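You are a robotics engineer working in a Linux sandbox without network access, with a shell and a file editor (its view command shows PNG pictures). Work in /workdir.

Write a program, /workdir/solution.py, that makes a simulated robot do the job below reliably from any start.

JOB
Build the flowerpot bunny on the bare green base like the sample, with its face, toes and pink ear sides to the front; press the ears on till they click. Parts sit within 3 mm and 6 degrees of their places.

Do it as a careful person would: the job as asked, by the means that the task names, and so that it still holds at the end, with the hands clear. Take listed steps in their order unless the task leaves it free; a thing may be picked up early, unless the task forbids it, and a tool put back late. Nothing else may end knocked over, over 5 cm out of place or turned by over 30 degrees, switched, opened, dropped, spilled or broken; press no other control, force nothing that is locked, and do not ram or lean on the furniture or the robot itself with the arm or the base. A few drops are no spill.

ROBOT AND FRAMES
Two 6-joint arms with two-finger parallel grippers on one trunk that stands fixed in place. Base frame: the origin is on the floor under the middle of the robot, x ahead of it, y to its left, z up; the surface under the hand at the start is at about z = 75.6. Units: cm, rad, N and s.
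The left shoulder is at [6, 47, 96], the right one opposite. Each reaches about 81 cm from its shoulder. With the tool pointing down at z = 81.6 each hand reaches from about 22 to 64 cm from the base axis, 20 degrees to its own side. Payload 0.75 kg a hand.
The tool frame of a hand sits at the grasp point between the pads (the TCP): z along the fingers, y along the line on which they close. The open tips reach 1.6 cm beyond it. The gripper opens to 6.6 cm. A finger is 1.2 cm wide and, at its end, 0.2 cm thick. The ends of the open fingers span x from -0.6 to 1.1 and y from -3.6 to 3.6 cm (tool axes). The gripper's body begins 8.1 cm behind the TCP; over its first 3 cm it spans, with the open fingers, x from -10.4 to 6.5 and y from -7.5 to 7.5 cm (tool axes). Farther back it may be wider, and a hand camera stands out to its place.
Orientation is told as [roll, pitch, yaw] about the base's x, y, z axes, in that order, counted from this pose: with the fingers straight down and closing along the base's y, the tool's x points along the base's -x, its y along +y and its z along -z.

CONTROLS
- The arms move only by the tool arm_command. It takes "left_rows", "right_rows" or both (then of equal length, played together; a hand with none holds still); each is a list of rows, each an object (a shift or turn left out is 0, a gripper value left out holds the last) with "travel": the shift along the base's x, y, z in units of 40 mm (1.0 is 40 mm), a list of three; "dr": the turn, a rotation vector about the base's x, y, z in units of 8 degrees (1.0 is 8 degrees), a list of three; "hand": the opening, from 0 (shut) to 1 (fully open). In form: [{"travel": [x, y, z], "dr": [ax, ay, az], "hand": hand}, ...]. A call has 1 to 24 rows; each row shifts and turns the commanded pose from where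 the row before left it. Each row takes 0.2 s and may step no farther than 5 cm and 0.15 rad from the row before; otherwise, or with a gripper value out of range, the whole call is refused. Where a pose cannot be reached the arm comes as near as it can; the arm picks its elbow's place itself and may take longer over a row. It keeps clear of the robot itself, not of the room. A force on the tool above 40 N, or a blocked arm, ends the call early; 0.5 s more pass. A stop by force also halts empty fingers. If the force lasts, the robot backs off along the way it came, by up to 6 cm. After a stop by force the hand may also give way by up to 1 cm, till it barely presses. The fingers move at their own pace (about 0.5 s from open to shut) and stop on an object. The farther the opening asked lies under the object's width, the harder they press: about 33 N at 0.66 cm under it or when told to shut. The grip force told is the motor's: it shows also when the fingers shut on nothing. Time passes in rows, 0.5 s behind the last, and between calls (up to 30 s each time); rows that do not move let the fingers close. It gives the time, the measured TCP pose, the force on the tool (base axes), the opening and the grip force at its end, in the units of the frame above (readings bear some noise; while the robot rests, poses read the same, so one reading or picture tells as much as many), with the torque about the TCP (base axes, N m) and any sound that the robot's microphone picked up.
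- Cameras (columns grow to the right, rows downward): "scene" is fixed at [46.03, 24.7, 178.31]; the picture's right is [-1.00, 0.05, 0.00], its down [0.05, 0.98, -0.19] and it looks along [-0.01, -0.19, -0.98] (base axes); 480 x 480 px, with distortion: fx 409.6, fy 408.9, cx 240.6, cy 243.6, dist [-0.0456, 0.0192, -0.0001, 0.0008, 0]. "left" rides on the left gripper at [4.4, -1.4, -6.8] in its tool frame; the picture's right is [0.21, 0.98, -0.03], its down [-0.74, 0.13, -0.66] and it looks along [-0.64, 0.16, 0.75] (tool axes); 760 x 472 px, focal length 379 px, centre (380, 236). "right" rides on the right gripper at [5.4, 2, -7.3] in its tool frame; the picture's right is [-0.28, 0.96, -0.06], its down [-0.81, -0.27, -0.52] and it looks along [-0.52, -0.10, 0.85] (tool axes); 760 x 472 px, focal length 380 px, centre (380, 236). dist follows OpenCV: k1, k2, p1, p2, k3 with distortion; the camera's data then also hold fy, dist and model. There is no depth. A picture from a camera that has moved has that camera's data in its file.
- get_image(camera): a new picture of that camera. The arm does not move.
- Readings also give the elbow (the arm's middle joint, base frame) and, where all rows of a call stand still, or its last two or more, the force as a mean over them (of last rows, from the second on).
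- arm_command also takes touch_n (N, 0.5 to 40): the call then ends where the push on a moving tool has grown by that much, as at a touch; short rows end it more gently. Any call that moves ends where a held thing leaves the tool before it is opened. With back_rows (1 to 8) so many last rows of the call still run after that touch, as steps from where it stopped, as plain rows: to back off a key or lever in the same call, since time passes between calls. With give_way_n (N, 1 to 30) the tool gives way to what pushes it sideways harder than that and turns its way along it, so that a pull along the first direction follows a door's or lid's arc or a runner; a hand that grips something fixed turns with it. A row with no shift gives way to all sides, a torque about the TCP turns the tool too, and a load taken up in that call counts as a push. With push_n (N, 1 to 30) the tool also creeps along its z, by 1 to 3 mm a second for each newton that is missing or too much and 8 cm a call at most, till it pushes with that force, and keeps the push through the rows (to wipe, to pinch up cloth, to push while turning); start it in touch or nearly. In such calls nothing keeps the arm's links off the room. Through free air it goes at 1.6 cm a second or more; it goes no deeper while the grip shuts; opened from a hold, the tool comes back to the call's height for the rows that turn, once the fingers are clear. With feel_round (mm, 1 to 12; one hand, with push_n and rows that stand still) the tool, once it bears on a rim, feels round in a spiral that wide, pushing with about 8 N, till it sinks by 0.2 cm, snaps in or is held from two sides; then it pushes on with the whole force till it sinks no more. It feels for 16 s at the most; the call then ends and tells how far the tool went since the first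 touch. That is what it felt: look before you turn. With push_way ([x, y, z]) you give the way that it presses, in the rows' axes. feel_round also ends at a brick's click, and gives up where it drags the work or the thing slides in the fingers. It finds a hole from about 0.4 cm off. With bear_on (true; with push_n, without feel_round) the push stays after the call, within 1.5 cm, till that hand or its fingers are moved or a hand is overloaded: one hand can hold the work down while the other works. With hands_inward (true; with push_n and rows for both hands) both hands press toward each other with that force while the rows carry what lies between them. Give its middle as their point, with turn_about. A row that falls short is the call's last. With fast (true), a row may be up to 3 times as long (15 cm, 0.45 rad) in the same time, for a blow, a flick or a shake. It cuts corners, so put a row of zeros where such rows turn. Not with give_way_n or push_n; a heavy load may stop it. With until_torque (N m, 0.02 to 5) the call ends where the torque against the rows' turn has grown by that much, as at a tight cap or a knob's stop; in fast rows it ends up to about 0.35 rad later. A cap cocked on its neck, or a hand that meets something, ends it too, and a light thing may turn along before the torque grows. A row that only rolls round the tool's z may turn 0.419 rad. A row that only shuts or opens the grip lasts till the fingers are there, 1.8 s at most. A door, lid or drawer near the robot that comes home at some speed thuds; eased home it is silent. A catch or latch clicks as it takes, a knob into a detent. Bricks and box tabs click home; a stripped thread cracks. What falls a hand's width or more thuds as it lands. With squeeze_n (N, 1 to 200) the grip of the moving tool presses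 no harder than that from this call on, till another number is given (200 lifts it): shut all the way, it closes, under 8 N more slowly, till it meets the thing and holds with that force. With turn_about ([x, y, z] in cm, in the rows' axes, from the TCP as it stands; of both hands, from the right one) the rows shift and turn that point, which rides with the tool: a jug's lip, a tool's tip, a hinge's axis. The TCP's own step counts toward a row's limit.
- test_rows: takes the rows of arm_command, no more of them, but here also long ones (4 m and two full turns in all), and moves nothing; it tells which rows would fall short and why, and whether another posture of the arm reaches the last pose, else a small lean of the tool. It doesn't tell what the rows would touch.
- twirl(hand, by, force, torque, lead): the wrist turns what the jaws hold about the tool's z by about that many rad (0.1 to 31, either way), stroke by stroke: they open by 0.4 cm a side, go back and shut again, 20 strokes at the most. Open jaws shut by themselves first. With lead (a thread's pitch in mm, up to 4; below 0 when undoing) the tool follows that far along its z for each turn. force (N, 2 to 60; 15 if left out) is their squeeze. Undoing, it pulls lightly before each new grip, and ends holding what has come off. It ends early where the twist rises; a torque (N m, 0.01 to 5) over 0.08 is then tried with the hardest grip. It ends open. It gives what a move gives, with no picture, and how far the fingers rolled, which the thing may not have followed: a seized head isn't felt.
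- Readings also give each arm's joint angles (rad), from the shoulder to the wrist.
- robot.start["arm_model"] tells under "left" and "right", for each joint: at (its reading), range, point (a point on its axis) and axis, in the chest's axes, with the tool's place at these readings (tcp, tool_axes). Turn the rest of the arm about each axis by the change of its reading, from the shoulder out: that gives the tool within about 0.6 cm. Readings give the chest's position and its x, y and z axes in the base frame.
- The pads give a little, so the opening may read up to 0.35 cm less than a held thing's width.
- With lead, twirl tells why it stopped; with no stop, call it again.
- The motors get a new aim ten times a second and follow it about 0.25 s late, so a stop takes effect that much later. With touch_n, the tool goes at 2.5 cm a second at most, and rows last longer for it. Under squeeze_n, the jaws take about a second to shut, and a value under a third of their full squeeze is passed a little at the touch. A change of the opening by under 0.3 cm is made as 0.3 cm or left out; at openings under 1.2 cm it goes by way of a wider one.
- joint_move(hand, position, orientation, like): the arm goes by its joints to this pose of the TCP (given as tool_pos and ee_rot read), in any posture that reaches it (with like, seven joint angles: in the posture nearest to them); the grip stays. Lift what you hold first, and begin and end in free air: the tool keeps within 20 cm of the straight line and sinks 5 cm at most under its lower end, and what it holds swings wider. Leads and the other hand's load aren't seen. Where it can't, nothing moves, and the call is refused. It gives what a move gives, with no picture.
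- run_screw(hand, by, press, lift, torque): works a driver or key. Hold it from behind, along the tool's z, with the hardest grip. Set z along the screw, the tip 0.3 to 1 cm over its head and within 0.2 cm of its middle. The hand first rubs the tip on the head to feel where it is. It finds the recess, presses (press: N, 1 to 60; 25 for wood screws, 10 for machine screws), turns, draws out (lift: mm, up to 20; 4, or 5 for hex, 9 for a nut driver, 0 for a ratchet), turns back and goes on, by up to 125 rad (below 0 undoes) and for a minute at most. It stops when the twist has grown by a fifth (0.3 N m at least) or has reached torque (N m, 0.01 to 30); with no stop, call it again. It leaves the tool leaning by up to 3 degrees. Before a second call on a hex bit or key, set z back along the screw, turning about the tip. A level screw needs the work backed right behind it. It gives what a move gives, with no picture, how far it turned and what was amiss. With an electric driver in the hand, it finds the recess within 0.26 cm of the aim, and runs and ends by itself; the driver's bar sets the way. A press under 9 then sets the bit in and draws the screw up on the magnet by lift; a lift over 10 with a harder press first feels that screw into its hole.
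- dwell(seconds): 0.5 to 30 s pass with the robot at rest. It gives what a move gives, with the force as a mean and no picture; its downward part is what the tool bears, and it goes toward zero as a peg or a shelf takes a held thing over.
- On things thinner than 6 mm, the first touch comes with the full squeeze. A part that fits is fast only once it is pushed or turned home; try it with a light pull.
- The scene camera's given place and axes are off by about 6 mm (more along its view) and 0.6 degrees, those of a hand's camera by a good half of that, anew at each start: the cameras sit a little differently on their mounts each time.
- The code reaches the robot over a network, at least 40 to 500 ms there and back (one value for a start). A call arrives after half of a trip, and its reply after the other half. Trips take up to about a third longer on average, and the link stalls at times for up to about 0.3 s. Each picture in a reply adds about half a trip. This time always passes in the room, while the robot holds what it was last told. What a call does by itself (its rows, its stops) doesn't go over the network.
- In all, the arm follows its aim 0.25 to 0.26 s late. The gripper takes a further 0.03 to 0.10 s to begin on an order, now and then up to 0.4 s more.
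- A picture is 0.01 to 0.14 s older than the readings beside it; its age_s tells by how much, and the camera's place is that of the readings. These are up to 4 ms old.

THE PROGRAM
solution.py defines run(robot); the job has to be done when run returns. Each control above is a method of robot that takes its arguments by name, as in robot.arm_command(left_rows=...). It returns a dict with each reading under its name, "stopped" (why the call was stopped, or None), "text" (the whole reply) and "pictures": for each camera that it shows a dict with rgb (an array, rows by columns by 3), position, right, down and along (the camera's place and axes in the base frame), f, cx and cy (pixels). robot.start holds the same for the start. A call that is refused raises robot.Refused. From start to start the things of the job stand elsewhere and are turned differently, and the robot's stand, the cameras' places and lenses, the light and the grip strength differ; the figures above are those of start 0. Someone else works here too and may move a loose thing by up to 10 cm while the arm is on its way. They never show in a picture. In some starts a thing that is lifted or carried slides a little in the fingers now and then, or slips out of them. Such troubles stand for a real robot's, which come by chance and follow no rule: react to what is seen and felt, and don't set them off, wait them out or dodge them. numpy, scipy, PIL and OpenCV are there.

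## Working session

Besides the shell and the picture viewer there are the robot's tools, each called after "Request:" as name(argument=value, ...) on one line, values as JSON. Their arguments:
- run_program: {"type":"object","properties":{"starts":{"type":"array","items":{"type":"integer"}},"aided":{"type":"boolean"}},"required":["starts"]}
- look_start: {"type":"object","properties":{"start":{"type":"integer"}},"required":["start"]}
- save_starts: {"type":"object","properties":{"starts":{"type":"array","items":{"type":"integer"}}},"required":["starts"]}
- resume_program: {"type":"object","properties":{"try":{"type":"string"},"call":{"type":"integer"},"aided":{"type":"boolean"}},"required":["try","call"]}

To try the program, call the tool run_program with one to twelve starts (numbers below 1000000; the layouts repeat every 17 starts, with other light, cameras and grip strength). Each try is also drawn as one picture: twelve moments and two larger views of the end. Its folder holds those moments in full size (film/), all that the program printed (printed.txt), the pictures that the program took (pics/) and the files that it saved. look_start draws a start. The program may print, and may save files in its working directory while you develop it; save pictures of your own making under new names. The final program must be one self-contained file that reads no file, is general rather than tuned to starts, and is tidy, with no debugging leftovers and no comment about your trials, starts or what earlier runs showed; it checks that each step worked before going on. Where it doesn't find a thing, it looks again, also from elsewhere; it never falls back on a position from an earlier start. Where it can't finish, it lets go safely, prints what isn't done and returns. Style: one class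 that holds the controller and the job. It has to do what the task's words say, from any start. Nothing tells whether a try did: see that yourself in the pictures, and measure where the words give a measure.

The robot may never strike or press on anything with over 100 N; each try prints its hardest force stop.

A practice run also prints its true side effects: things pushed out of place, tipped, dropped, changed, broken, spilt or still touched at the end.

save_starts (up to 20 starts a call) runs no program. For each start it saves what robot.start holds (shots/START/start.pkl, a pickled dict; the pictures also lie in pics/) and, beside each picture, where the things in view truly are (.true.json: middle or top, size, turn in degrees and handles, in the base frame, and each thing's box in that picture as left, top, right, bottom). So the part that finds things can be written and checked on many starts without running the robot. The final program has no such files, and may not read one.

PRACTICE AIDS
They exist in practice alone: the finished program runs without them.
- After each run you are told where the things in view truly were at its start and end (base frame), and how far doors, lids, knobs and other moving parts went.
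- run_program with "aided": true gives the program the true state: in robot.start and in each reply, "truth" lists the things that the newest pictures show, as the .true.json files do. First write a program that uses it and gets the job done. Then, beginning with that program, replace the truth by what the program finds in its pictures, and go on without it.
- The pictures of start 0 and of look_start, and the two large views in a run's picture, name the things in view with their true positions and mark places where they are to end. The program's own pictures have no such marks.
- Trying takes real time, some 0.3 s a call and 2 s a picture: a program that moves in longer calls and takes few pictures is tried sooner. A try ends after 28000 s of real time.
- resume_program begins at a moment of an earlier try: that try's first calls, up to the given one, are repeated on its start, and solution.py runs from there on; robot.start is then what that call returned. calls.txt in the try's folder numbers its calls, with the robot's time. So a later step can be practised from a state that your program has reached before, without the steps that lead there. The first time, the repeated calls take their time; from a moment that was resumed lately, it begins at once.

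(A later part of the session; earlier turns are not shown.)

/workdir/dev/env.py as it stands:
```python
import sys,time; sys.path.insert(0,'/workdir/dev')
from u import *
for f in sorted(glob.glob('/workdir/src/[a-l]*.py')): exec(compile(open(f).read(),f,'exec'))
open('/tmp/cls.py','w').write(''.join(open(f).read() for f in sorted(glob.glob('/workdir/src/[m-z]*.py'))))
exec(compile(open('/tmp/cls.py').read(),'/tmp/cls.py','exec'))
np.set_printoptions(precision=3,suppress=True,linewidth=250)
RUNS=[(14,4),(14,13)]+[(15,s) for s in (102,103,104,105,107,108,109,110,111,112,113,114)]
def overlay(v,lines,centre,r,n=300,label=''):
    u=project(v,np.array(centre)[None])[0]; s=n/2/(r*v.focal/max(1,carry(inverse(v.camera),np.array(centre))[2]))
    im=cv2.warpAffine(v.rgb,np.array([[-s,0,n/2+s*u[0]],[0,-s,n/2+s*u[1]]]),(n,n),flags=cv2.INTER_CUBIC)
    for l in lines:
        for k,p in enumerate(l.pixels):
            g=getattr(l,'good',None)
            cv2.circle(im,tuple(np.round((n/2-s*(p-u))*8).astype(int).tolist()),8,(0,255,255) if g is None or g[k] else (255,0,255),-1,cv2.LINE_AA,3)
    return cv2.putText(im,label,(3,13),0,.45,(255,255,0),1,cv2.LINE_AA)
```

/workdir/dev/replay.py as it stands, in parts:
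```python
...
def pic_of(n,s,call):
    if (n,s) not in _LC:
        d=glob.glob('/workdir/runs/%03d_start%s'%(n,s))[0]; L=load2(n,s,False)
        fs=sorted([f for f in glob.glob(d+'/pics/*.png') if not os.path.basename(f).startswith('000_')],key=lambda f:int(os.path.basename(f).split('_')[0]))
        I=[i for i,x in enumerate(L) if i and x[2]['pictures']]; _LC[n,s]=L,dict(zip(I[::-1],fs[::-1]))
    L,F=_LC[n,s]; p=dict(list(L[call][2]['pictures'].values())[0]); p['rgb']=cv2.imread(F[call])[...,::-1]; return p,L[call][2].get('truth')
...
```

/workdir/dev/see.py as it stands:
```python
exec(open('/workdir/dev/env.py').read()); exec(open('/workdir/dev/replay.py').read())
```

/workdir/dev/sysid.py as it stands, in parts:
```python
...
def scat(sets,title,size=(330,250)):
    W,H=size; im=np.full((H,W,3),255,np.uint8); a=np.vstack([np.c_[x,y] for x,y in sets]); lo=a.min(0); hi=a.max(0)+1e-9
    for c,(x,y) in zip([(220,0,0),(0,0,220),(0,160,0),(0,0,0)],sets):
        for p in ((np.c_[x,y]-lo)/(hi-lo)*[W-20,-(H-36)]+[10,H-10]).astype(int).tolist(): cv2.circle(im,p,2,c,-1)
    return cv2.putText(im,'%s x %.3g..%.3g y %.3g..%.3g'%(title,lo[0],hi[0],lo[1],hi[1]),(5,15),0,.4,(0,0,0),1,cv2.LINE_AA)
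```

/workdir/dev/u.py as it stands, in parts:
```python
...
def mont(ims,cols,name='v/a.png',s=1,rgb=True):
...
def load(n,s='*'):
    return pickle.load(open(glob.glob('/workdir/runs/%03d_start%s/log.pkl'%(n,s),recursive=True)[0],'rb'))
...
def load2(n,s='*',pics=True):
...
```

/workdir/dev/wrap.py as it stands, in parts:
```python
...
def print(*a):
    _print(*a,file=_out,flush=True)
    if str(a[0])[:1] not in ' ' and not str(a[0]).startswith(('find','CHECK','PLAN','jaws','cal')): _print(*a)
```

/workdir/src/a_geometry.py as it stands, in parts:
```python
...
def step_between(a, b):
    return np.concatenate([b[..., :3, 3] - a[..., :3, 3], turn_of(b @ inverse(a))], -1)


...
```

Request:
run_program(starts=[104,105,110,113], aided=true)

```text
start 104: the program ran to its end; ended at 412 s after 243 calls; force stops 0; side effects: pb paw1 is still touched; picture: runs/017_start104/film.png
truly, at the start (base frame, cm): green plaster base middle [47.4, 1.7, 81.1], turned -108.0 degrees; wooden bunny paw middle [45.3, 14.2, 77.2], turned -131.0 degrees; wooden bunny paw middle [33.2, -6.7, 77.2], turned 171.0 degrees; flowered clay pot middle [44.9, 22.4, 79.0], turned 62.0 degrees; blue pleated ruff middle [37.8, 10.3, 76.9], turned -15.0 degrees; wooden bunny head middle [54.9, 17.2, 78.8], turned 139.0 degrees; wooden carrot ornament middle [47.4, -9.8, 77.1], turned 172.0 degrees; wooden bunny ear middle [41.9, -8.7, 80.8], turned -3.0 degrees; wooden bunny ear middle [38.8, -14.4, 80.8], turned 91.0 degrees; sample flowerpot bunny middle [42.4, -28.6, 86.0], turned -103.0 degrees; drying peg holder middle [39.4, -13.1, 77.6], turned -113.0 degrees; wooden gift tag middle [61.2, -1.3, 76.6], turned -45.0 degrees; ink pad middle [54.1, -13.1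, 77.3], turned -103.0 degrees; rubber stamp middle [53.2, -27.5, 77.8], turned -92.0 degrees
truly, at the end (base frame, cm): green plaster base middle [46.4, 1.5, 81.1], turned -120.0 degrees; wooden bunny paw middle [45.3, 14.2, 77.2], turned -131.0 degrees; wooden bunny paw middle [42.5, 2.0, 79.9], turned -120.0 degrees; flowered clay pot middle [44.9, 22.4, 79.0], turned 62.0 degrees; blue pleated ruff middle [37.8, 10.3, 76.9], turned -15.0 degrees; wooden bunny head middle [54.9, 17.2, 78.8], turned 139.0 degrees; wooden carrot ornament middle [47.4, -9.8, 77.1], turned 172.0 degrees; wooden bunny ear middle [41.9, -8.7, 80.8], turned -3.0 degrees; wooden bunny ear middle [38.8, -14.4, 80.8], turned 91.0 degrees; drying peg holder middle [39.4, -13.1, 77.6], turned -113.0 degrees; ink pad middle [54.1, -13.1, 77.3], turned -103.0 degrees; sample flowerpot bunny middle [42.4, -28.6, 86.0], turned -103.0 degrees; rubber stamp middle [53.2, -27.5, 77.8], turned -92.0 degrees; ink pad lid middle [61.3, -14.7, 76.7], turned to 180.0 degrees (shut 0.0, open 180.0); wooden gift tag middle [61.2, -1.3, 76.6], turned -45.0 degrees; wooden plaque middle [63.4, -31.5, 76.8], turned -140.0 degrees
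truly, parts that move: soap pump plunger slides from 0 (shut) to 12 (open) mm: -0 at the start, -0 to -0 on the way, -0 at the end; ink pad lid turns from 0 (shut) to 180 (open) degrees: 180 at the start, 180 to 180 on the way, 180 at the end
Traceback (most recent call last):
  File "solution.py", line 1337, in run
    b.work()
    ~~~~~~^^
  File "solution.py", line 1293, in work
    self.fill(seat)
    ~~~~~~~~~^^^^^^
  File "solution.py", line 1283, in fill
    return self.insert(plan.arm, seat, plan.poses[best])
           ~~~~~~~~~~~^^^^^^^^^^^^^^^^^^^^^^^^^^^^^^^^^^
  File "solution.py", line 1257, in insert
    raise Setback(f"the {thing.kind} does not go on")
<run_path>.Setback: the paw does not go on

wall 512 cpu 61

start 105: the program ran to its end; ended at 1503 s after 889 calls; force stops 0; side effects: pb head is still touched; picture: runs/017_start105/film.png
truly, at the start (base frame, cm): green plaster base middle [46.1, -5.3, 81.4], turned -79.0 degrees; wooden bunny paw middle [41.8, -16.6, 77.3], turned 36.0 degrees; wooden bunny paw middle [58.1, 21.1, 77.3], turned -42.0 degrees; flowered clay pot middle [42.7, 13.3, 79.2], turned -62.0 degrees; blue pleated ruff middle [45.9, 23.8, 77.1], turned -148.0 degrees; wooden bunny head middle [52.7, 4.6, 79.0], turned -47.0 degrees; wooden carrot ornament middle [49.8, -17.0, 77.3], turned -88.0 degrees; wooden bunny ear middle [35.0, -8.6, 81.1], turned 45.0 degrees; wooden bunny ear middle [35.0, -16.9, 81.1], turned -64.0 degrees; drying peg holder middle [35.1, -14.3, 77.8], turned -97.0 degrees; sample flowerpot bunny middle [45.8, -36.5, 86.4], turned -94.0 degrees; wooden gift tag middle [60.8, -11.8, 76.8], turned -2.0 degrees; ink pad middle [60.4, -21.9, 77.4], turned -85.0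 degrees; rubber stamp middle [56.3, -33.3, 77.8], turned -93.0 degrees; ink pad lid middle [67.6, -21.2, 76.9], turned to 180.0 degrees (shut 0.0, open 180.0); small paintbrush middle [69.2, -9.2, 77.0], turned -3.0 degrees
truly, at the end (base frame, cm): green plaster base middle [45.7, -6.0, 81.4], turned -69.0 degrees; wooden bunny paw middle [42.9, -8.7, 78.9], turned -69.0 degrees; wooden bunny paw middle [42.4, -5.4, 79.4], turned -82.0 degrees; flowered clay pot middle [47.0, -6.0, 81.3], turned -87.0 degrees; blue pleated ruff middle [46.8, -5.6, 84.3], turned 72.0 degrees; wooden bunny head middle [47.0, -5.5, 89.6], turned -84.0 degrees; wooden carrot ornament middle [46.9, -7.6, 78.9], turned -150.0 degrees; wooden bunny ear middle [35.0, -8.6, 81.1], turned 45.0 degrees; wooden bunny ear middle [35.0, -16.9, 81.1], turned -64.0 degrees; wooden gift tag middle [60.8, -11.8, 76.8], turned -2.0 degrees; ink pad middle [60.4, -21.9, 77.4], turned -85.0 degrees; drying peg holder middle [35.1, -14.3, 77.8], turned -97.0 degrees; ink pad lid middle [67.6, -21.2, 76.9], turned to 180.0 degrees (shut 0.0, open 180.0); small paintbrush middle [69.2, -9.2, 77.0], turned -3.0 degrees; rubber stamp middle [56.3, -33.3, 77.8], turned -93.0 degrees; sample flowerpot bunny middle [45.8, -36.5, 86.4], turned -94.0 degrees
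truly, parts that move: ink pad lid turns from 0 (shut) to 180 (open) degrees: 180 at the start, 180 to 180 on the way, 180 at the end; soap pump plunger slides from 0 (shut) to 12 (open) mm: -0 at the start, -0 to -0 on the way, -0 at the end
48, in insert
    self.trial(locals())  # DEV
    ~~~~~~~~~~^^^^^^^^^^
  File "solution.py", line 1382, in _trial
    else: g.attempt_entry(aside,m)
          ~~~~~~~~~~~~~~~^^^^^^^^^
  File "solution.py", line 1241, in attempt_entry
    self.creep(arm, shift((entry + 0.3) * Z) @ goal, 0.1, mouth(), 3)
    ~~~~~~~~~~^^^^^^^^^^^^^^^^^^^^^^^^^^^^^^^^^^^^^^^^^^^^^^^^^^^^^^^
  File "solution.py", line 734, in creep
    arm.bias += np.clip(0.35 * self.glide(arm, goal), -0.01, 0.01)
                               ~~~~~~~~~~^^^^^^^^^^^
  File "solution.py", line 727, in glide
    raise Setback(f"the {arm.name} arm cannot reach straight on")
<run_path>.Setback: the left arm cannot reach straight on

wall 1662 cpu 88

start 110: the program ran to its end; ended at 401 s after 227 calls; force stops 0; side effects: pb carrot on the floor; pb paw1 is still touched; picture: runs/017_start110/film.png
truly, at the start (base frame, cm): green plaster base middle [46.2, 5.1, 80.9], turned -87.0 degrees; wooden bunny paw middle [32.0, 30.6, 76.9], turned -70.0 degrees; wooden bunny paw middle [44.4, -8.0, 76.9], turned -129.0 degrees; flowered clay pot middle [42.4, 15.1, 78.7], turned -13.0 degrees; blue pleated ruff middle [35.0, 2.1, 76.7], turned -52.0 degrees; wooden bunny head middle [35.0, 10.4, 78.5], turned 127.0 degrees; wooden carrot ornament middle [33.1, -8.8, 76.9], turned 13.0 degrees; wooden bunny ear middle [38.3, -9.5, 80.6], turned -16.0 degrees; wooden bunny ear middle [39.0, -13.9, 80.6], turned -123.0 degrees; drying peg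 holder middle [39.9, -13.2, 77.3], turned -82.0 degrees; wooden gift tag middle [57.8, 0.9, 76.4], turned -24.0 degrees; sample flowerpot bunny middle [49.4, -28.3, 85.7], turned -85.0 degrees; soap pump middle [64.7, 13.4, 77.7], turned 97.0 degrees
truly, at the end (base frame, cm): green plaster base middle [45.6, 5.5, 80.9], turned -93.0 degrees; wooden bunny paw middle [42.1, 4.1, 78.5], turned -93.0 degrees; wooden bunny paw middle [44.2, -7.9, 77.4], turned -102.0 degrees; flowered clay pot middle [42.4, 15.1, 78.7], turned -13.0 degrees; blue pleated ruff middle [35.0, 2.1, 76.7], turned -52.0 degrees; wooden bunny head middle [35.0, 10.4, 78.5], turned 127.0 degrees; wooden carrot ornament middle [29.2, -6.1, 1.0], turned -124.0 degrees; wooden bunny ear middle [33.6, -8.1, 77.1], turned 82.0 degrees; wooden bunny ear middle [44.5, -15.7, 77.6], turned 85.0 degrees; drying peg holder middle [40.1, -12.6, 77.3], turned -82.0 degrees; wooden gift tag middle [57.8, 0.9, 76.4], turned -24.0 degrees; sample flowerpot bunny middle [49.4, -28.3, 85.7], turned -85.0 degrees; rubber stamp middle [59.8, -23.4, 77.6], turned -119.0 degrees; ink pad middle [66.6, -11.2, 77.0], turned -103.0 degrees; small paintbrush middle [70.0, 4.6, 76.6], turned -2.0 degrees; ink pad lid middle [73.9, -12.8, 76.5], turned to 180.0 degrees (shut 0.0, open 180.0)
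truly, parts that move: soap pump plunger slides from 0 (shut) to 12 (open) mm: -0 at the start, -0 to -0 on the way, -0 at the end; ink pad lid turns from 0 (shut) to 180 (open) degrees: 180 at the start, 180 to 180 on the way, 180 at the end
Traceback (most recent call last):
  File "solution.py", line 1337, in run
    b.work()
    ~~~~~~^^
  File "solution.py", line 1293, in work
    self.fill(seat)
    ~~~~~~~~~^^^^^^
  File "solution.py", line 1277, in fill
    self.pick(plan)
    ~~~~~~~~~^^^^^^
  File "solution.py", line 1181, in pick
    raise Setback(f"the grip on the {thing.kind} missed")
<run_path>.Setback: the grip on the paw missed

wall 485 cpu 64

start 113: the program ran to its end; ended at 596 s after 358 calls; force stops 0; side effects: none; picture: runs/017_start113/film.png
truly, at the start (base frame, cm): green plaster base middle [50.4, 2.0, 79.9], turned -87.0 degrees; wooden bunny paw middle [38.3, 3.5, 75.8], turned -25.0 degrees; wooden bunny paw middle [55.8, 19.7, 75.8], turned -173.0 degrees; flowered clay pot middle [56.3, 13.3, 77.6], turned -63.0 degrees; blue pleated ruff middle [45.8, 36.5, 75.5], turned 178.0 degrees; wooden bunny head middle [41.9, 20.5, 77.4], turned 87.0 degrees; wooden carrot ornament middle [57.3, -16.7, 75.8], turned -13.0 degrees; wooden bunny ear middle [46.2, -11.5, 79.6], turned -64.0 degrees; wooden bunny ear middle [45.3, -14.6, 79.6], turned -157.0 degrees; drying peg holder middle [44.5, -15.8, 76.2], turned -96.0 degrees; sample flowerpot bunny middle [53.8, -29.4, 84.9], turned -82.0 degrees
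truly, at the end (base frame, cm): green plaster base middle [49.4, 3.0, 79.9], turned -94.0 degrees; wooden bunny paw middle [45.9, 4.8, 77.4], turned -94.0 degrees; wooden bunny paw middle [45.7, 1.7, 77.4], turned -94.0 degrees; flowered clay pot middle [56.3, 13.3, 77.6], turned -63.0 degrees; blue pleated ruff middle [45.8, 36.5, 75.5], turned 178.0 degrees; wooden bunny head middle [41.9, 20.5, 77.4], turned 87.0 degrees; wooden carrot ornament middle [40.7, -4.5, 75.8], turned -89.0 degrees; wooden bunny ear middle [46.2, -11.5, 79.6], turned -64.0 degrees; wooden bunny ear middle [45.3, -14.6, 79.6], turned -157.0 degrees; drying peg holder middle [44.5, -15.8, 76.2], turned -96.0 degrees; wooden gift tag middle [66.0, -2.6, 75.2], turned 9.0 degrees; sample flowerpot bunny middle [53.8, -29.4, 84.9], turned -82.0 degrees; rubber stamp middle [63.7, -24.2, 76.4], turned -67.0 degrees; ink pad middle [70.1, -11.9, 75.9], turned -129.0 degrees; small paintbrush middle [75.8, 2.7, 75.4], turned 13.0 degrees; soap pump middle [69.4, 12.1, 76.6], turned 96.0 degrees
truly, parts that move: soap pump plunger slides from 0 (shut) to 12 (open) mm: -0 at the start, -0 to -0 on the way, -0 at the end; ink pad lid turns from 0 (shut) to 180 (open) degrees: 180 at the start, 180 to 180 on the way, 180 at the end
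Traceback (most recent call last):
  File "solution.py", line 1337, in run
    b.work()
    ~~~~~~^^
  File "solution.py", line 1293, in work
    self.fill(seat)
    ~~~~~~~~~^^^^^^
  File "solution.py", line 1277, in fill
    self.pick(plan)
    ~~~~~~~~~^^^^^^
  File "solution.py", line 1171, in pick
    self.confirm(thing, [self.snap(arm)])
    ~~~~~~~~~~~~^^^^^^^^^^^^^^^^^^^^^^^^^
  File "solution.py", line 1154, in confirm
    raise Setback(f"the {thing.kind} is not where it was")
<run_path>.Setback: the carrot is not where it was

wall 689 cpu 61
```

```bash
cd /workdir && for s in 104 105 110 113; do echo == $s; grep 'TRIAL\|FEEL\|SEATED\|home\|PLAN' runs/017_start$s/out.txt | cut -c1-170 | head -44; done; tail -32 runs/017_start110/out.txt | head -18
```

```text
== 104
PLAN 0 paw left 0.11
  TRIAL paw plain   5  -5 -66|  -2  -0 -67|  -2  -5 -67|  15  -8 -17|   2 -33   1|
  TRIAL paw   0.1   0 -10 -65|  -1  -7 -58|  34 -20  -4|  -3  -6 -26|  -1   6 -52|
  TRIAL paw   0.2  -6   3 -67|  -5  -4 -66|  12 -34  -6|   5 -19 -65|  44 -18  -1|
  TRIAL paw   0.3   0 -10 -64|   1  -7 -65| -19  13 -68|  -8   4 -61| -11  -7 -60|
  FEEL {"left joints allow a turn about the tool's z of": [1.222, -4.887], 'the left tool went since the first touch': [0.11, 0.09, -0.81], 'stopped in row 2 (left hand)'
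  FEEL {"left joints allow a turn about the tool's z of": [1.396, -4.712], 'the left tool went since the first touch': [-0.77, 0.64, -0.12]} None
  TRIAL paw  feel  46 -30 -75| -47  48 -85|
== 105
PLAN 0 paw right 0.1
  TRIAL paw plain   4 -10 -72|   2 -12 -71|  18  -1 -16|  15 -18 -41|  19  30  -5|
  TRIAL paw   0.1  13   6 -71|  13  10 -61|  13  10 -59|   3   1 -58|   9  -5 -61|
  TRIAL paw   0.2  -1   2 -70|  -3   0 -72|  15  10 -19|  -9  -6 -72|   3  19  -7|
  TRIAL paw   0.3  -4  -4 -75|   1   8 -75|   5   2 -68|  -3  -6 -68| -21 -14 -68|
  FEEL {"right joints allow a turn about the tool's z of": [5.061, -1.047], 'the right tool went since the first touch': [-0.54, -0.27, -0.89], 'stopped in row 2 (right h
  FEEL {"right joints allow a turn about the tool's z of": [5.061, -0.873], 'the right tool went since the first touch': [-0.14, -0.16, -0.57], 'stopped in row 2 (right h
  TRIAL paw  feel  -5  -1 -99| -11 -21 -104|
  home [0.07 0.08 0.08] [-1.8, -2.6, 7.7]
  SEATED paw [ 0.016  0.055  0.024  0.012 -0.01   0.007]
PLAN 1 paw left 1.41
  TRIAL paw plain  -4   1 -71|  -6   7 -73|   8   1 -18|  -5 -12 -23|   9 -12 -22|
  TRIAL paw   0.1   7  -9 -58|  -0   7 -73|  12 -17 -24|  -3  -1 -57|  43 -16  -6|
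  TRIAL paw   0.2   6  -2 -63|  -4  -1 -73|  -5   2 -73|   2   5 -57|  16 -34  -2|
  TRIAL paw   0.3  11 -14 -68|   3  11 -72|   5  12 -65|   6   2 -72|  -4   5 -40|
  FEEL {"left joints allow a turn about the tool's z of": [1.745, -4.189], 'the left tool went since the first touch': [0.0, 0.1, -0.73], 'stopped in row 2 (left hand)': 
  FEEL {"left joints allow a turn about the tool's z of": [1.745, -4.363], 'the left tool went since the first touch': [0.13, -0.09, -0.68], 'stopped in row 2 (left hand)
  TRIAL paw  feel  10  -7 -93|  60 -72 -93|
  home [ 0.08 -0.18 -0.01] [-4.8, 5.4, 5.2]
  SEATED paw [ 0.048  0.075  0.01   0.005  0.001 -0.042]
PLAN 2 carrot right 1.14
  TRIAL carrot plain   3   3 -66|   4  -2 -58|   3  33 -17|  -8  -2 -56|  12  48   2|
  TRIAL carrot   0.1  -4   0 -71|   4   5 -61|  -5  -5 -67|  -8  10 -75| -15  -6 -61|
  TRIAL carrot   0.2  -2   2 -62|  -7   3 -76|   7  10 -74|   4   7 -75|  -1  -2 -81|
  TRIAL carrot   0.3  -7  -2 -65| -15   4 -82|  -9  11 -65|  -8  11 -86|   7  10 -79|
  FEEL {"right joints allow a turn about the tool's z of": [2.094, -3.84], 'the right tool went since the first touch': [-0.03, -0.21, -0.9], 'stopped in row 2 (right han
  FEEL {"right joints allow a turn about the tool's z of": [2.094, -3.84], 'the right tool went since the first touch': [-0.11, 0.13, -1.21], 'stopped in row 2 (right han
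  TRIAL carrot  feel  15   6 -196|   7  37 -236|
  home [ 0.05  0.   -0.19] [-2.4, -0.2, 5.0]
  SEATED carrot [-0.123 -0.102  0.146 -0.007  0.036 -0.004]
PLAN 3 pot left 0.48
  TRIAL pot plain   5   3 -85|   4  -4 -62|  -8  22 -116|  14  -0   4|   3 -17   9|
  TRIAL pot   0.1  18  -2 -57|   7   4 -62|  -7   2 -64|  15  -5 -59| -20  11 -77|
  TRIAL pot   0.2  19   4 -63|  12   3 -69|  13  -6 -64|  -2   5 -75|  -1  25 -90|
  TRIAL pot   0.3   3  12 -86|   3  14 -69|   8   9 -80|  20 -21  -2| -27  23 -88|
  FEEL {"left joints allow a turn about the tool's z of": [5.061, -0.873], 'the left tool went since the first touch': [0.15, -0.27, -0.42]} None
  FEEL {"left joints allow a turn about the tool's z of": [5.236, -0.873], 'the left tool went since the first touch': [-1.51, 0.66, -1.94], 'stopped in row 2 (left hand)
  TRIAL pot  feel  22 -29 -217| -136  33 -405|
  home [-0.1  -1.07  2.75] [-7.8, 8.0, 17.2]
  SEATED pot [ 0.192  0.134  0.093 -0.03  -0.061  0.05 ]
PLAN 4 ruff left 0.61
  TRIAL ruff plain -47 -76 -21| -13 -37 -23|  18  -1 -58|  15 -14 -31|   0 -32 -24|
  TRIAL ruff   0.1 -13 -35  -7|   7 -15 -25|   9  -8 -27|   6  -2 -23|  19  -3 -31|
  TRIAL ruff   0.2  -7 -20 -19|  16  -9 -33|  -7  -2 -25|  -4 -25 -28| -12 -38 -26|
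== 110
PLAN 0 paw left 1.2
  TRIAL paw plain   1  10 -74|   7   2 -18|   4 -15  -6|  -4   3 -23|   3   4 -24|
  TRIAL paw   0.1  -0   4 -71|   6  -5 -23|   2   5 -68|  24 -10 -16|  -1   5 -44|
  TRIAL paw   0.2  -7   1 -50| -10  -6 -71|  -3  -8 -22| -17   5 -51|  41 -20  -3|
  TRIAL paw   0.3  -7   4 -78| -10  25 -79|  10 -28 -13|  11 -21 -11|  16 -54 -12|
  FEEL {"left joints allow a turn about the tool's z of": [4.014, -1.92], 'the left tool went since the first touch': [0.02, -0.11, -0.13]} None
  FEEL {"left joints allow a turn about the tool's z of": [4.189, -1.92], 'the left tool went since the first touch': [-0.33, 0.46, -0.24]} None
  TRIAL paw  feel  34 -65 -20| -15  -0 -44|
  home [ 0.09 -0.09  0.01] [6.6, -9.0, -1.9]
  SEATED paw [ 0.064 -0.024  0.029 -0.003 -0.007  0.004]
PLAN 1 paw left 4.77
== 113
PLAN 0 paw left 0.56
  TRIAL paw plain  -3   3 -64|   7  -1 -18|  28 -18  -0|  13 -15 -11|  12 -44  -0|
  TRIAL paw   0.1   2   6 -68|   8  -9 -56|  -7  -3 -63|  13 -16 -16|  17 -19 -16|
  TRIAL paw   0.2   6 -12 -61|  -1   1 -67|   6   2 -58|  21 -14 -14|  -8   8 -60|
  TRIAL paw   0.3   7  -5 -65|  -4 -12 -60| -12   1 -54|  -4  10 -63| -14  22 -67|
  FEEL {"left joints allow a turn about the tool's z of": [4.887, -1.222], 'the left tool went since the first touch': [-0.6, 0.58, -0.8], 'stopped in row 2 (left hand)':
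  FEEL {"left joints allow a turn about the tool's z of": [4.712, -1.222], 'the left tool went since the first touch': [-0.01, -0.1, -0.08]} None
  TRIAL paw  feel -20  23 -83|  24 -32 -22|
  home [ 0.06 -0.08  0.09] [-6.5, 7.1, 7.7]
  SEATED paw [ 0.023  0.013  0.028 -0.002  0.01   0.006]
PLAN 1 paw left 1.04
  TRIAL paw plain   0   2 -68|   2  -6 -18|  17 -20  -4|  -4 -12 -22|  -7   0 -57|
  TRIAL paw   0.1  -4   0 -69|   5 -11 -21|   7 -12 -21|  -8   7 -70|  19 -20  -9|
  TRIAL paw   0.2   2  -5 -64|  -0  -1 -67|   3  -8 -68|   4  -3 -66| -14   3 -66|
  TRIAL paw   0.3  -3   0 -64|  -0 -15 -61|  -1   2 -46|  -1   4 -66|  48 -21   2|
  FEEL {"left joints allow a turn about the tool's z of": [4.887, -1.047], 'the left tool went since the first touch': [-0.04, 0.04, -0.28]} None
  FEEL {"left joints allow a turn about the tool's z of": [4.887, -1.047], 'the left tool went since the first touch': [-0.06, 0.37, -0.6], 'stopped in row 2 (left hand)'
  TRIAL paw  feel   3   2 -99|   5   7 -90|
  home [ 0.1  -0.02  0.18] [-4.6, 5.4, 10.9]
  SEATED paw [ 0.006 -0.089  0.055 -0.011  0.021  0.01 ]
PLAN 2 carrot right 2.88
PLAN 2 carrot right 0.49
  home [ 0.09 -0.09  0.01] [6.6, -9.0, -1.9]
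  204 sight paw support [0.57, 0.42] all 0.55 moved [ 0.02 -0.   -0.01] [ 0.4  0.2 -0. ]
  offset [ 0.09 -0.09  0.01] [-0.01 -0.05  0.02]
  209 seated paw support [0.62, 0.41] all 0.62 moved [ 0.02 -0.02 -0.01] [-0.2 -0.8 -0.3]
  SEATED paw [ 0.064 -0.024  0.029 -0.003 -0.007  0.004]
CHECKPOINT 209 t 369.9
PLAN 1 paw left 4.77
  travel right cost 1.2 2 [ 0.2 -0.1  1.6  0.   1.3  0. ]
  travel left cost 3.8 4 [ 1.01  0.95  0.92 -0.22  0.78 -2.72]
  213 confirm paw support [0.61] all 0.61 moved [0.01 0.02 0.04] [ 0.2 -0.3  0.8]
  creep 5 [ 0.71 -0.42  1.67] [ 9. 31. 19. -4. 13. -8.]
  219 confirm paw support [0.61] all 0.61 moved [0.04 0.01 0.01] [-0.   0.   0.3]
  SOUND heard thud
  SOUND heard thud
  creep 5 [-0.39 -0.02 -0.38] [-4. 27. 15.  4. 13. -6.]
  at [-0.16 -0.02 -0.03]
  width 1.33 2.244557396833268
Traceback (most recent call last):
```

```bash
cd /workdir && cat > /tmp/a.py <<'EOF'
exec(open('dev/env.py').read()); exec(open('dev/replay.py').read())
L=load2(17,110,False)
for i in range(210,len(L)):
    n,k,r=L[i]; print(i,n,r['left_tool_pos'],r['left_ee_rot'],r['left_contact_force'],r['left_joint angles'],[x for x in r if x not in L[0][2] and 'allow' not in x],len(k.get('left_rows',[])))
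print(L[0][2]['arm_model']['left'])
fs=sorted(glob.glob('runs/017_start110/film/*')); print(fs[-3:])
mont([pic_of(17,110,213)[0]['rgb'],pic_of(17,110,219)[0]['rgb']],2,s=.6)
EOF
python3 /tmp/a.py
```

```text
210 arm_command [42.4, 4.09, 85.13] [-0.004, -0.031, 0.019] [0.0, -1.0, -4.3] [0.874, 0.852, 0.0, 0.927, -0.023, 1.342, 0.899] [] 0
211 arm_command [43.84, -3.07, 89.89] [0.396, 0.194, -2.623] [-5.2, 9.4, 0.2] [0.97, 0.771, 0.0, 0.981, -0.176, 0.981, -1.627] [] 24
212 arm_command [44.03, -7.3, 81.95] [0.026, 0.531, 2.515] [-4.6, 8.4, 1.7] [1.011, 0.963, 0.0, 0.915, -0.241, 0.77, -2.637] [] 13Traceback (most recent call last):
  File "/tmp/a.py", line 4, in <module>
    n,k,r=L[i]; print(i,n,r['left_tool_pos'],r['left_ee_rot'],r['left_contact_force'],r['left_joint angles'],[x for x in r if x not in L[0][2] and 'allow' not in x],len(k.get('left_rows',[])))
                          ~^^^^^^^^^^^^^^^^^
KeyError: 'left_tool_pos'
```

View /workdir/v/a.png

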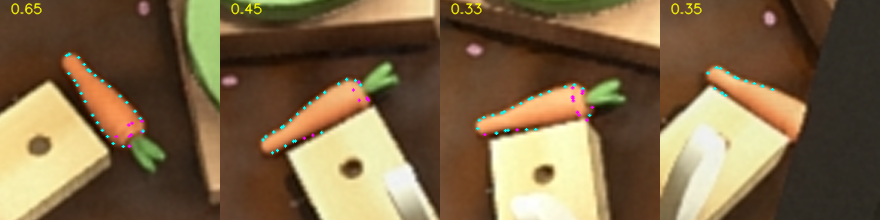

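```bash
cd /workdir && sed -i "s/    n,k,r=L\[i\]; print/    n,k,r=L[i]\n    if n!='get_image': print/" /tmp/a.py && python3 /tmp/a.py | tail -n +3 | cut -c1-900
```

```text
212 arm_command [44.03, -7.3, 81.95] [0.026, 0.531, 2.515] [-4.6, 8.4, 1.7] [1.011, 0.963, 0.0, 0.915, -0.241, 0.77, -2.637] [] 13
214 arm_command [44.47, -7.8, 81.22] [0.052, 0.567, 2.546] [2.1, -1.2, 11.1] [1.009, 0.981, 0.0, 0.918, -0.262, 0.714, -2.59] [] 3
215 arm_command [44.47, -7.75, 81.19] [0.047, 0.563, 2.546] [-1.0, 4.6, 14.8] [1.011, 0.984, 0.0, 0.911, -0.264, 0.724, -2.59] [] 3
216 arm_command [44.42, -7.89, 81.17] [0.051, 0.562, 2.548] [-1.5, 5.4, 15.9] [1.011, 0.988, 0.0, 0.906, -0.26, 0.724, -2.59] [] 3
217 arm_command [44.4, -7.74, 81.15] [0.044, 0.553, 2.548] [-1.8, 6.8, 18.2] [1.011, 0.988, 0.0, 0.902, -0.26, 0.737, -2.592] [] 3
218 arm_command [44.44, -7.82, 81.14] [0.047, 0.56, 2.547] [6.3, -5.8, 19.4] [1.011, 0.988, 0.0, 0.904, -0.262, 0.728, -2.592] [] 3
220 arm_command [44.07, -6.87, 78.94] [0.005, 0.522, 2.513] [-2.7, 7.8, 18.9] [1.011, 1.009, 0.0, 0.927, -0.276, 0.733, -2.601] ['left_mean force', 'right_mean force'] 2
221 arm_command [43.22, -7.77, 78.43] [0.018, 0.534, 2.506] [-1.8, 2.2, 4.4] [1.028, 1.021, 0.0, 0.923, -0.279, 0.709, -2.588] ['heard'] 1
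222 arm_command [43.36, -7.68, 77.93] [0.024, 0.527, 2.52] [-0.9, 2.2, 10.7] [1.025, 1.033, 0.0, 0.916, -0.272, 0.71, -2.581] ['heard'] 1
223 arm_command [43.41, -7.46, 77.93] [0.012, 0.524, 2.52] [4.6, -9.5, 2.5] [1.025, 1.031, 0.0, 0.918, -0.283, 0.719, -2.574] [] 1
224 arm_command [43.41, -7.44, 77.92] [0.014, 0.522, 2.519] [4.5, -9.2, 2.3] [1.023, 1.031, 0.0, 0.918, -0.278, 0.719, -2.581] [] 1
225 arm_command [43.41, -7.42, 77.92] [0.016, 0.52, 2.516] [3.1, -5.3, 1.9] [1.023, 1.03, 0.0, 0.918, -0.274, 0.719, -2.587] [] 1
226 arm_command [43.62, -7.42, 77.76] [0.025, 0.531, 2.524] [-0.1, -0.6, 10.8] [1.019, 1.031, 0.0, 0.927, -0.276, 0.698, -2.58] [] 1
227 arm_command [43.49, -7.54, 77.5] [0.026, 0.534, 2.525] [-1.9, -1.7, 12.1] [1.023, 1.033, 0.0, 0.932, -0.283, 0.688, -2.569] ['left_mean force', 'right_mean force'] 2
{'at': [0.90914, 0.31381, 0.0, 1.34129, 0.0, 1.50971, 0.90513], 'range': [[-3.05433, 3.05433], [-1.81514, 1.22173], [0.0, 0.0], [0.03491, 3.10669], [-3.05433, 3.05433], [-1.8326, 2.19911], [-3.05433, 3.05433]], 'point': [[6.0, 47.0, -4.8], [6.0, 47.0, 0.0], [6.0, 47.0, 0.0], [15.17, 35.22, 26.7], [27.41, 19.5, 25.01], [33.53, 11.64, 24.17], [33.39, 11.83, 13.7]], 'axis': [[0.0, 0.0, -1.0], [0.789, 0.6144, 0.0], [0.0, 0.0, 0.0], [0.789, 0.6144, 0.0], [-0.6122, 0.7862, 0.0841], [0.789, 0.6144, -0.0001], [0.0142, -0.0182, 0.9997]], 'slides': [False, False, False, False, False, False, False], 'tcp': [33.26, 12.0, 4.2], 'tool_axes': [[-0.9999, 0.0032, 0.0135], [0.0034, 0.9998, 0.0182], [-0.0134, 0.0182, -0.9997]]}
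['runs/017_start110/film/09_276s.png', 'runs/017_start110/film/10_352s.png', 'runs/017_start110/film/11_401s.png']
```

View /workdir/v/a.png

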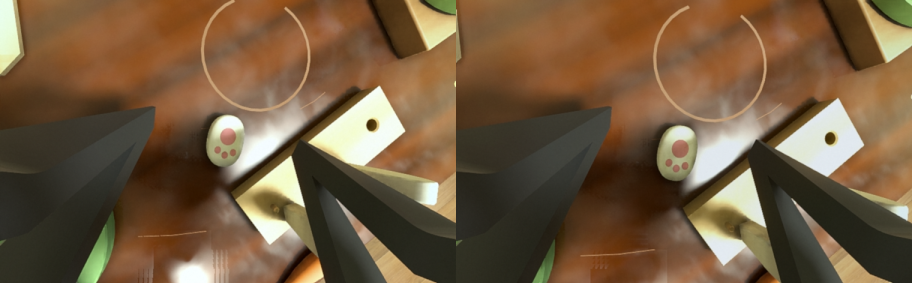

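```bash
cd /workdir && cat > /tmp/a.py <<'EOF'
exec(open('dev/env.py').read()); exec(open('dev/sysid.py').read())
S=[]
for s in (104,105,110,113):
    D=pickle.load(open(f'runs/017_start{s}/stiff.pkl','rb'))
    if s==105:
        print(D[0][2])
        for sd,d,q,dq,J,F,M,T in D[:17]: print(d,(dq*1e3).round(),F,M,(step_between(D[0][-1],T)*[1,1,1,57,57,57]).round(1))
    S.append((np.array([d[3] for d in D]),np.array([-d[4].T@np.r_[np.array(d[5])/100,d[6]] for d in D])))
    print(s,len(D),[round(np.polyfit(S[-1][0][:,j],S[-1][1][:,j],1)[0]) for j in range(6)])
mont([scat([(a[:,j]*1e3,t[:,j]) for a,t in S],'j%d'%j) for j in range(6)],3)
EOF
python3 /tmp/a.py
```

```text
Traceback (most recent call last):
  File "/tmp/a.py", line 9, in <module>
    print(s,len(D),[round(np.polyfit(S[-1][0][:,j],S[-1][1][:,j],1)[0]) for j in range(6)])
                                     ~~~~~~~~^^^^^
IndexError: too many indices for array: array is 1-dimensional, but 2 were indexed
```

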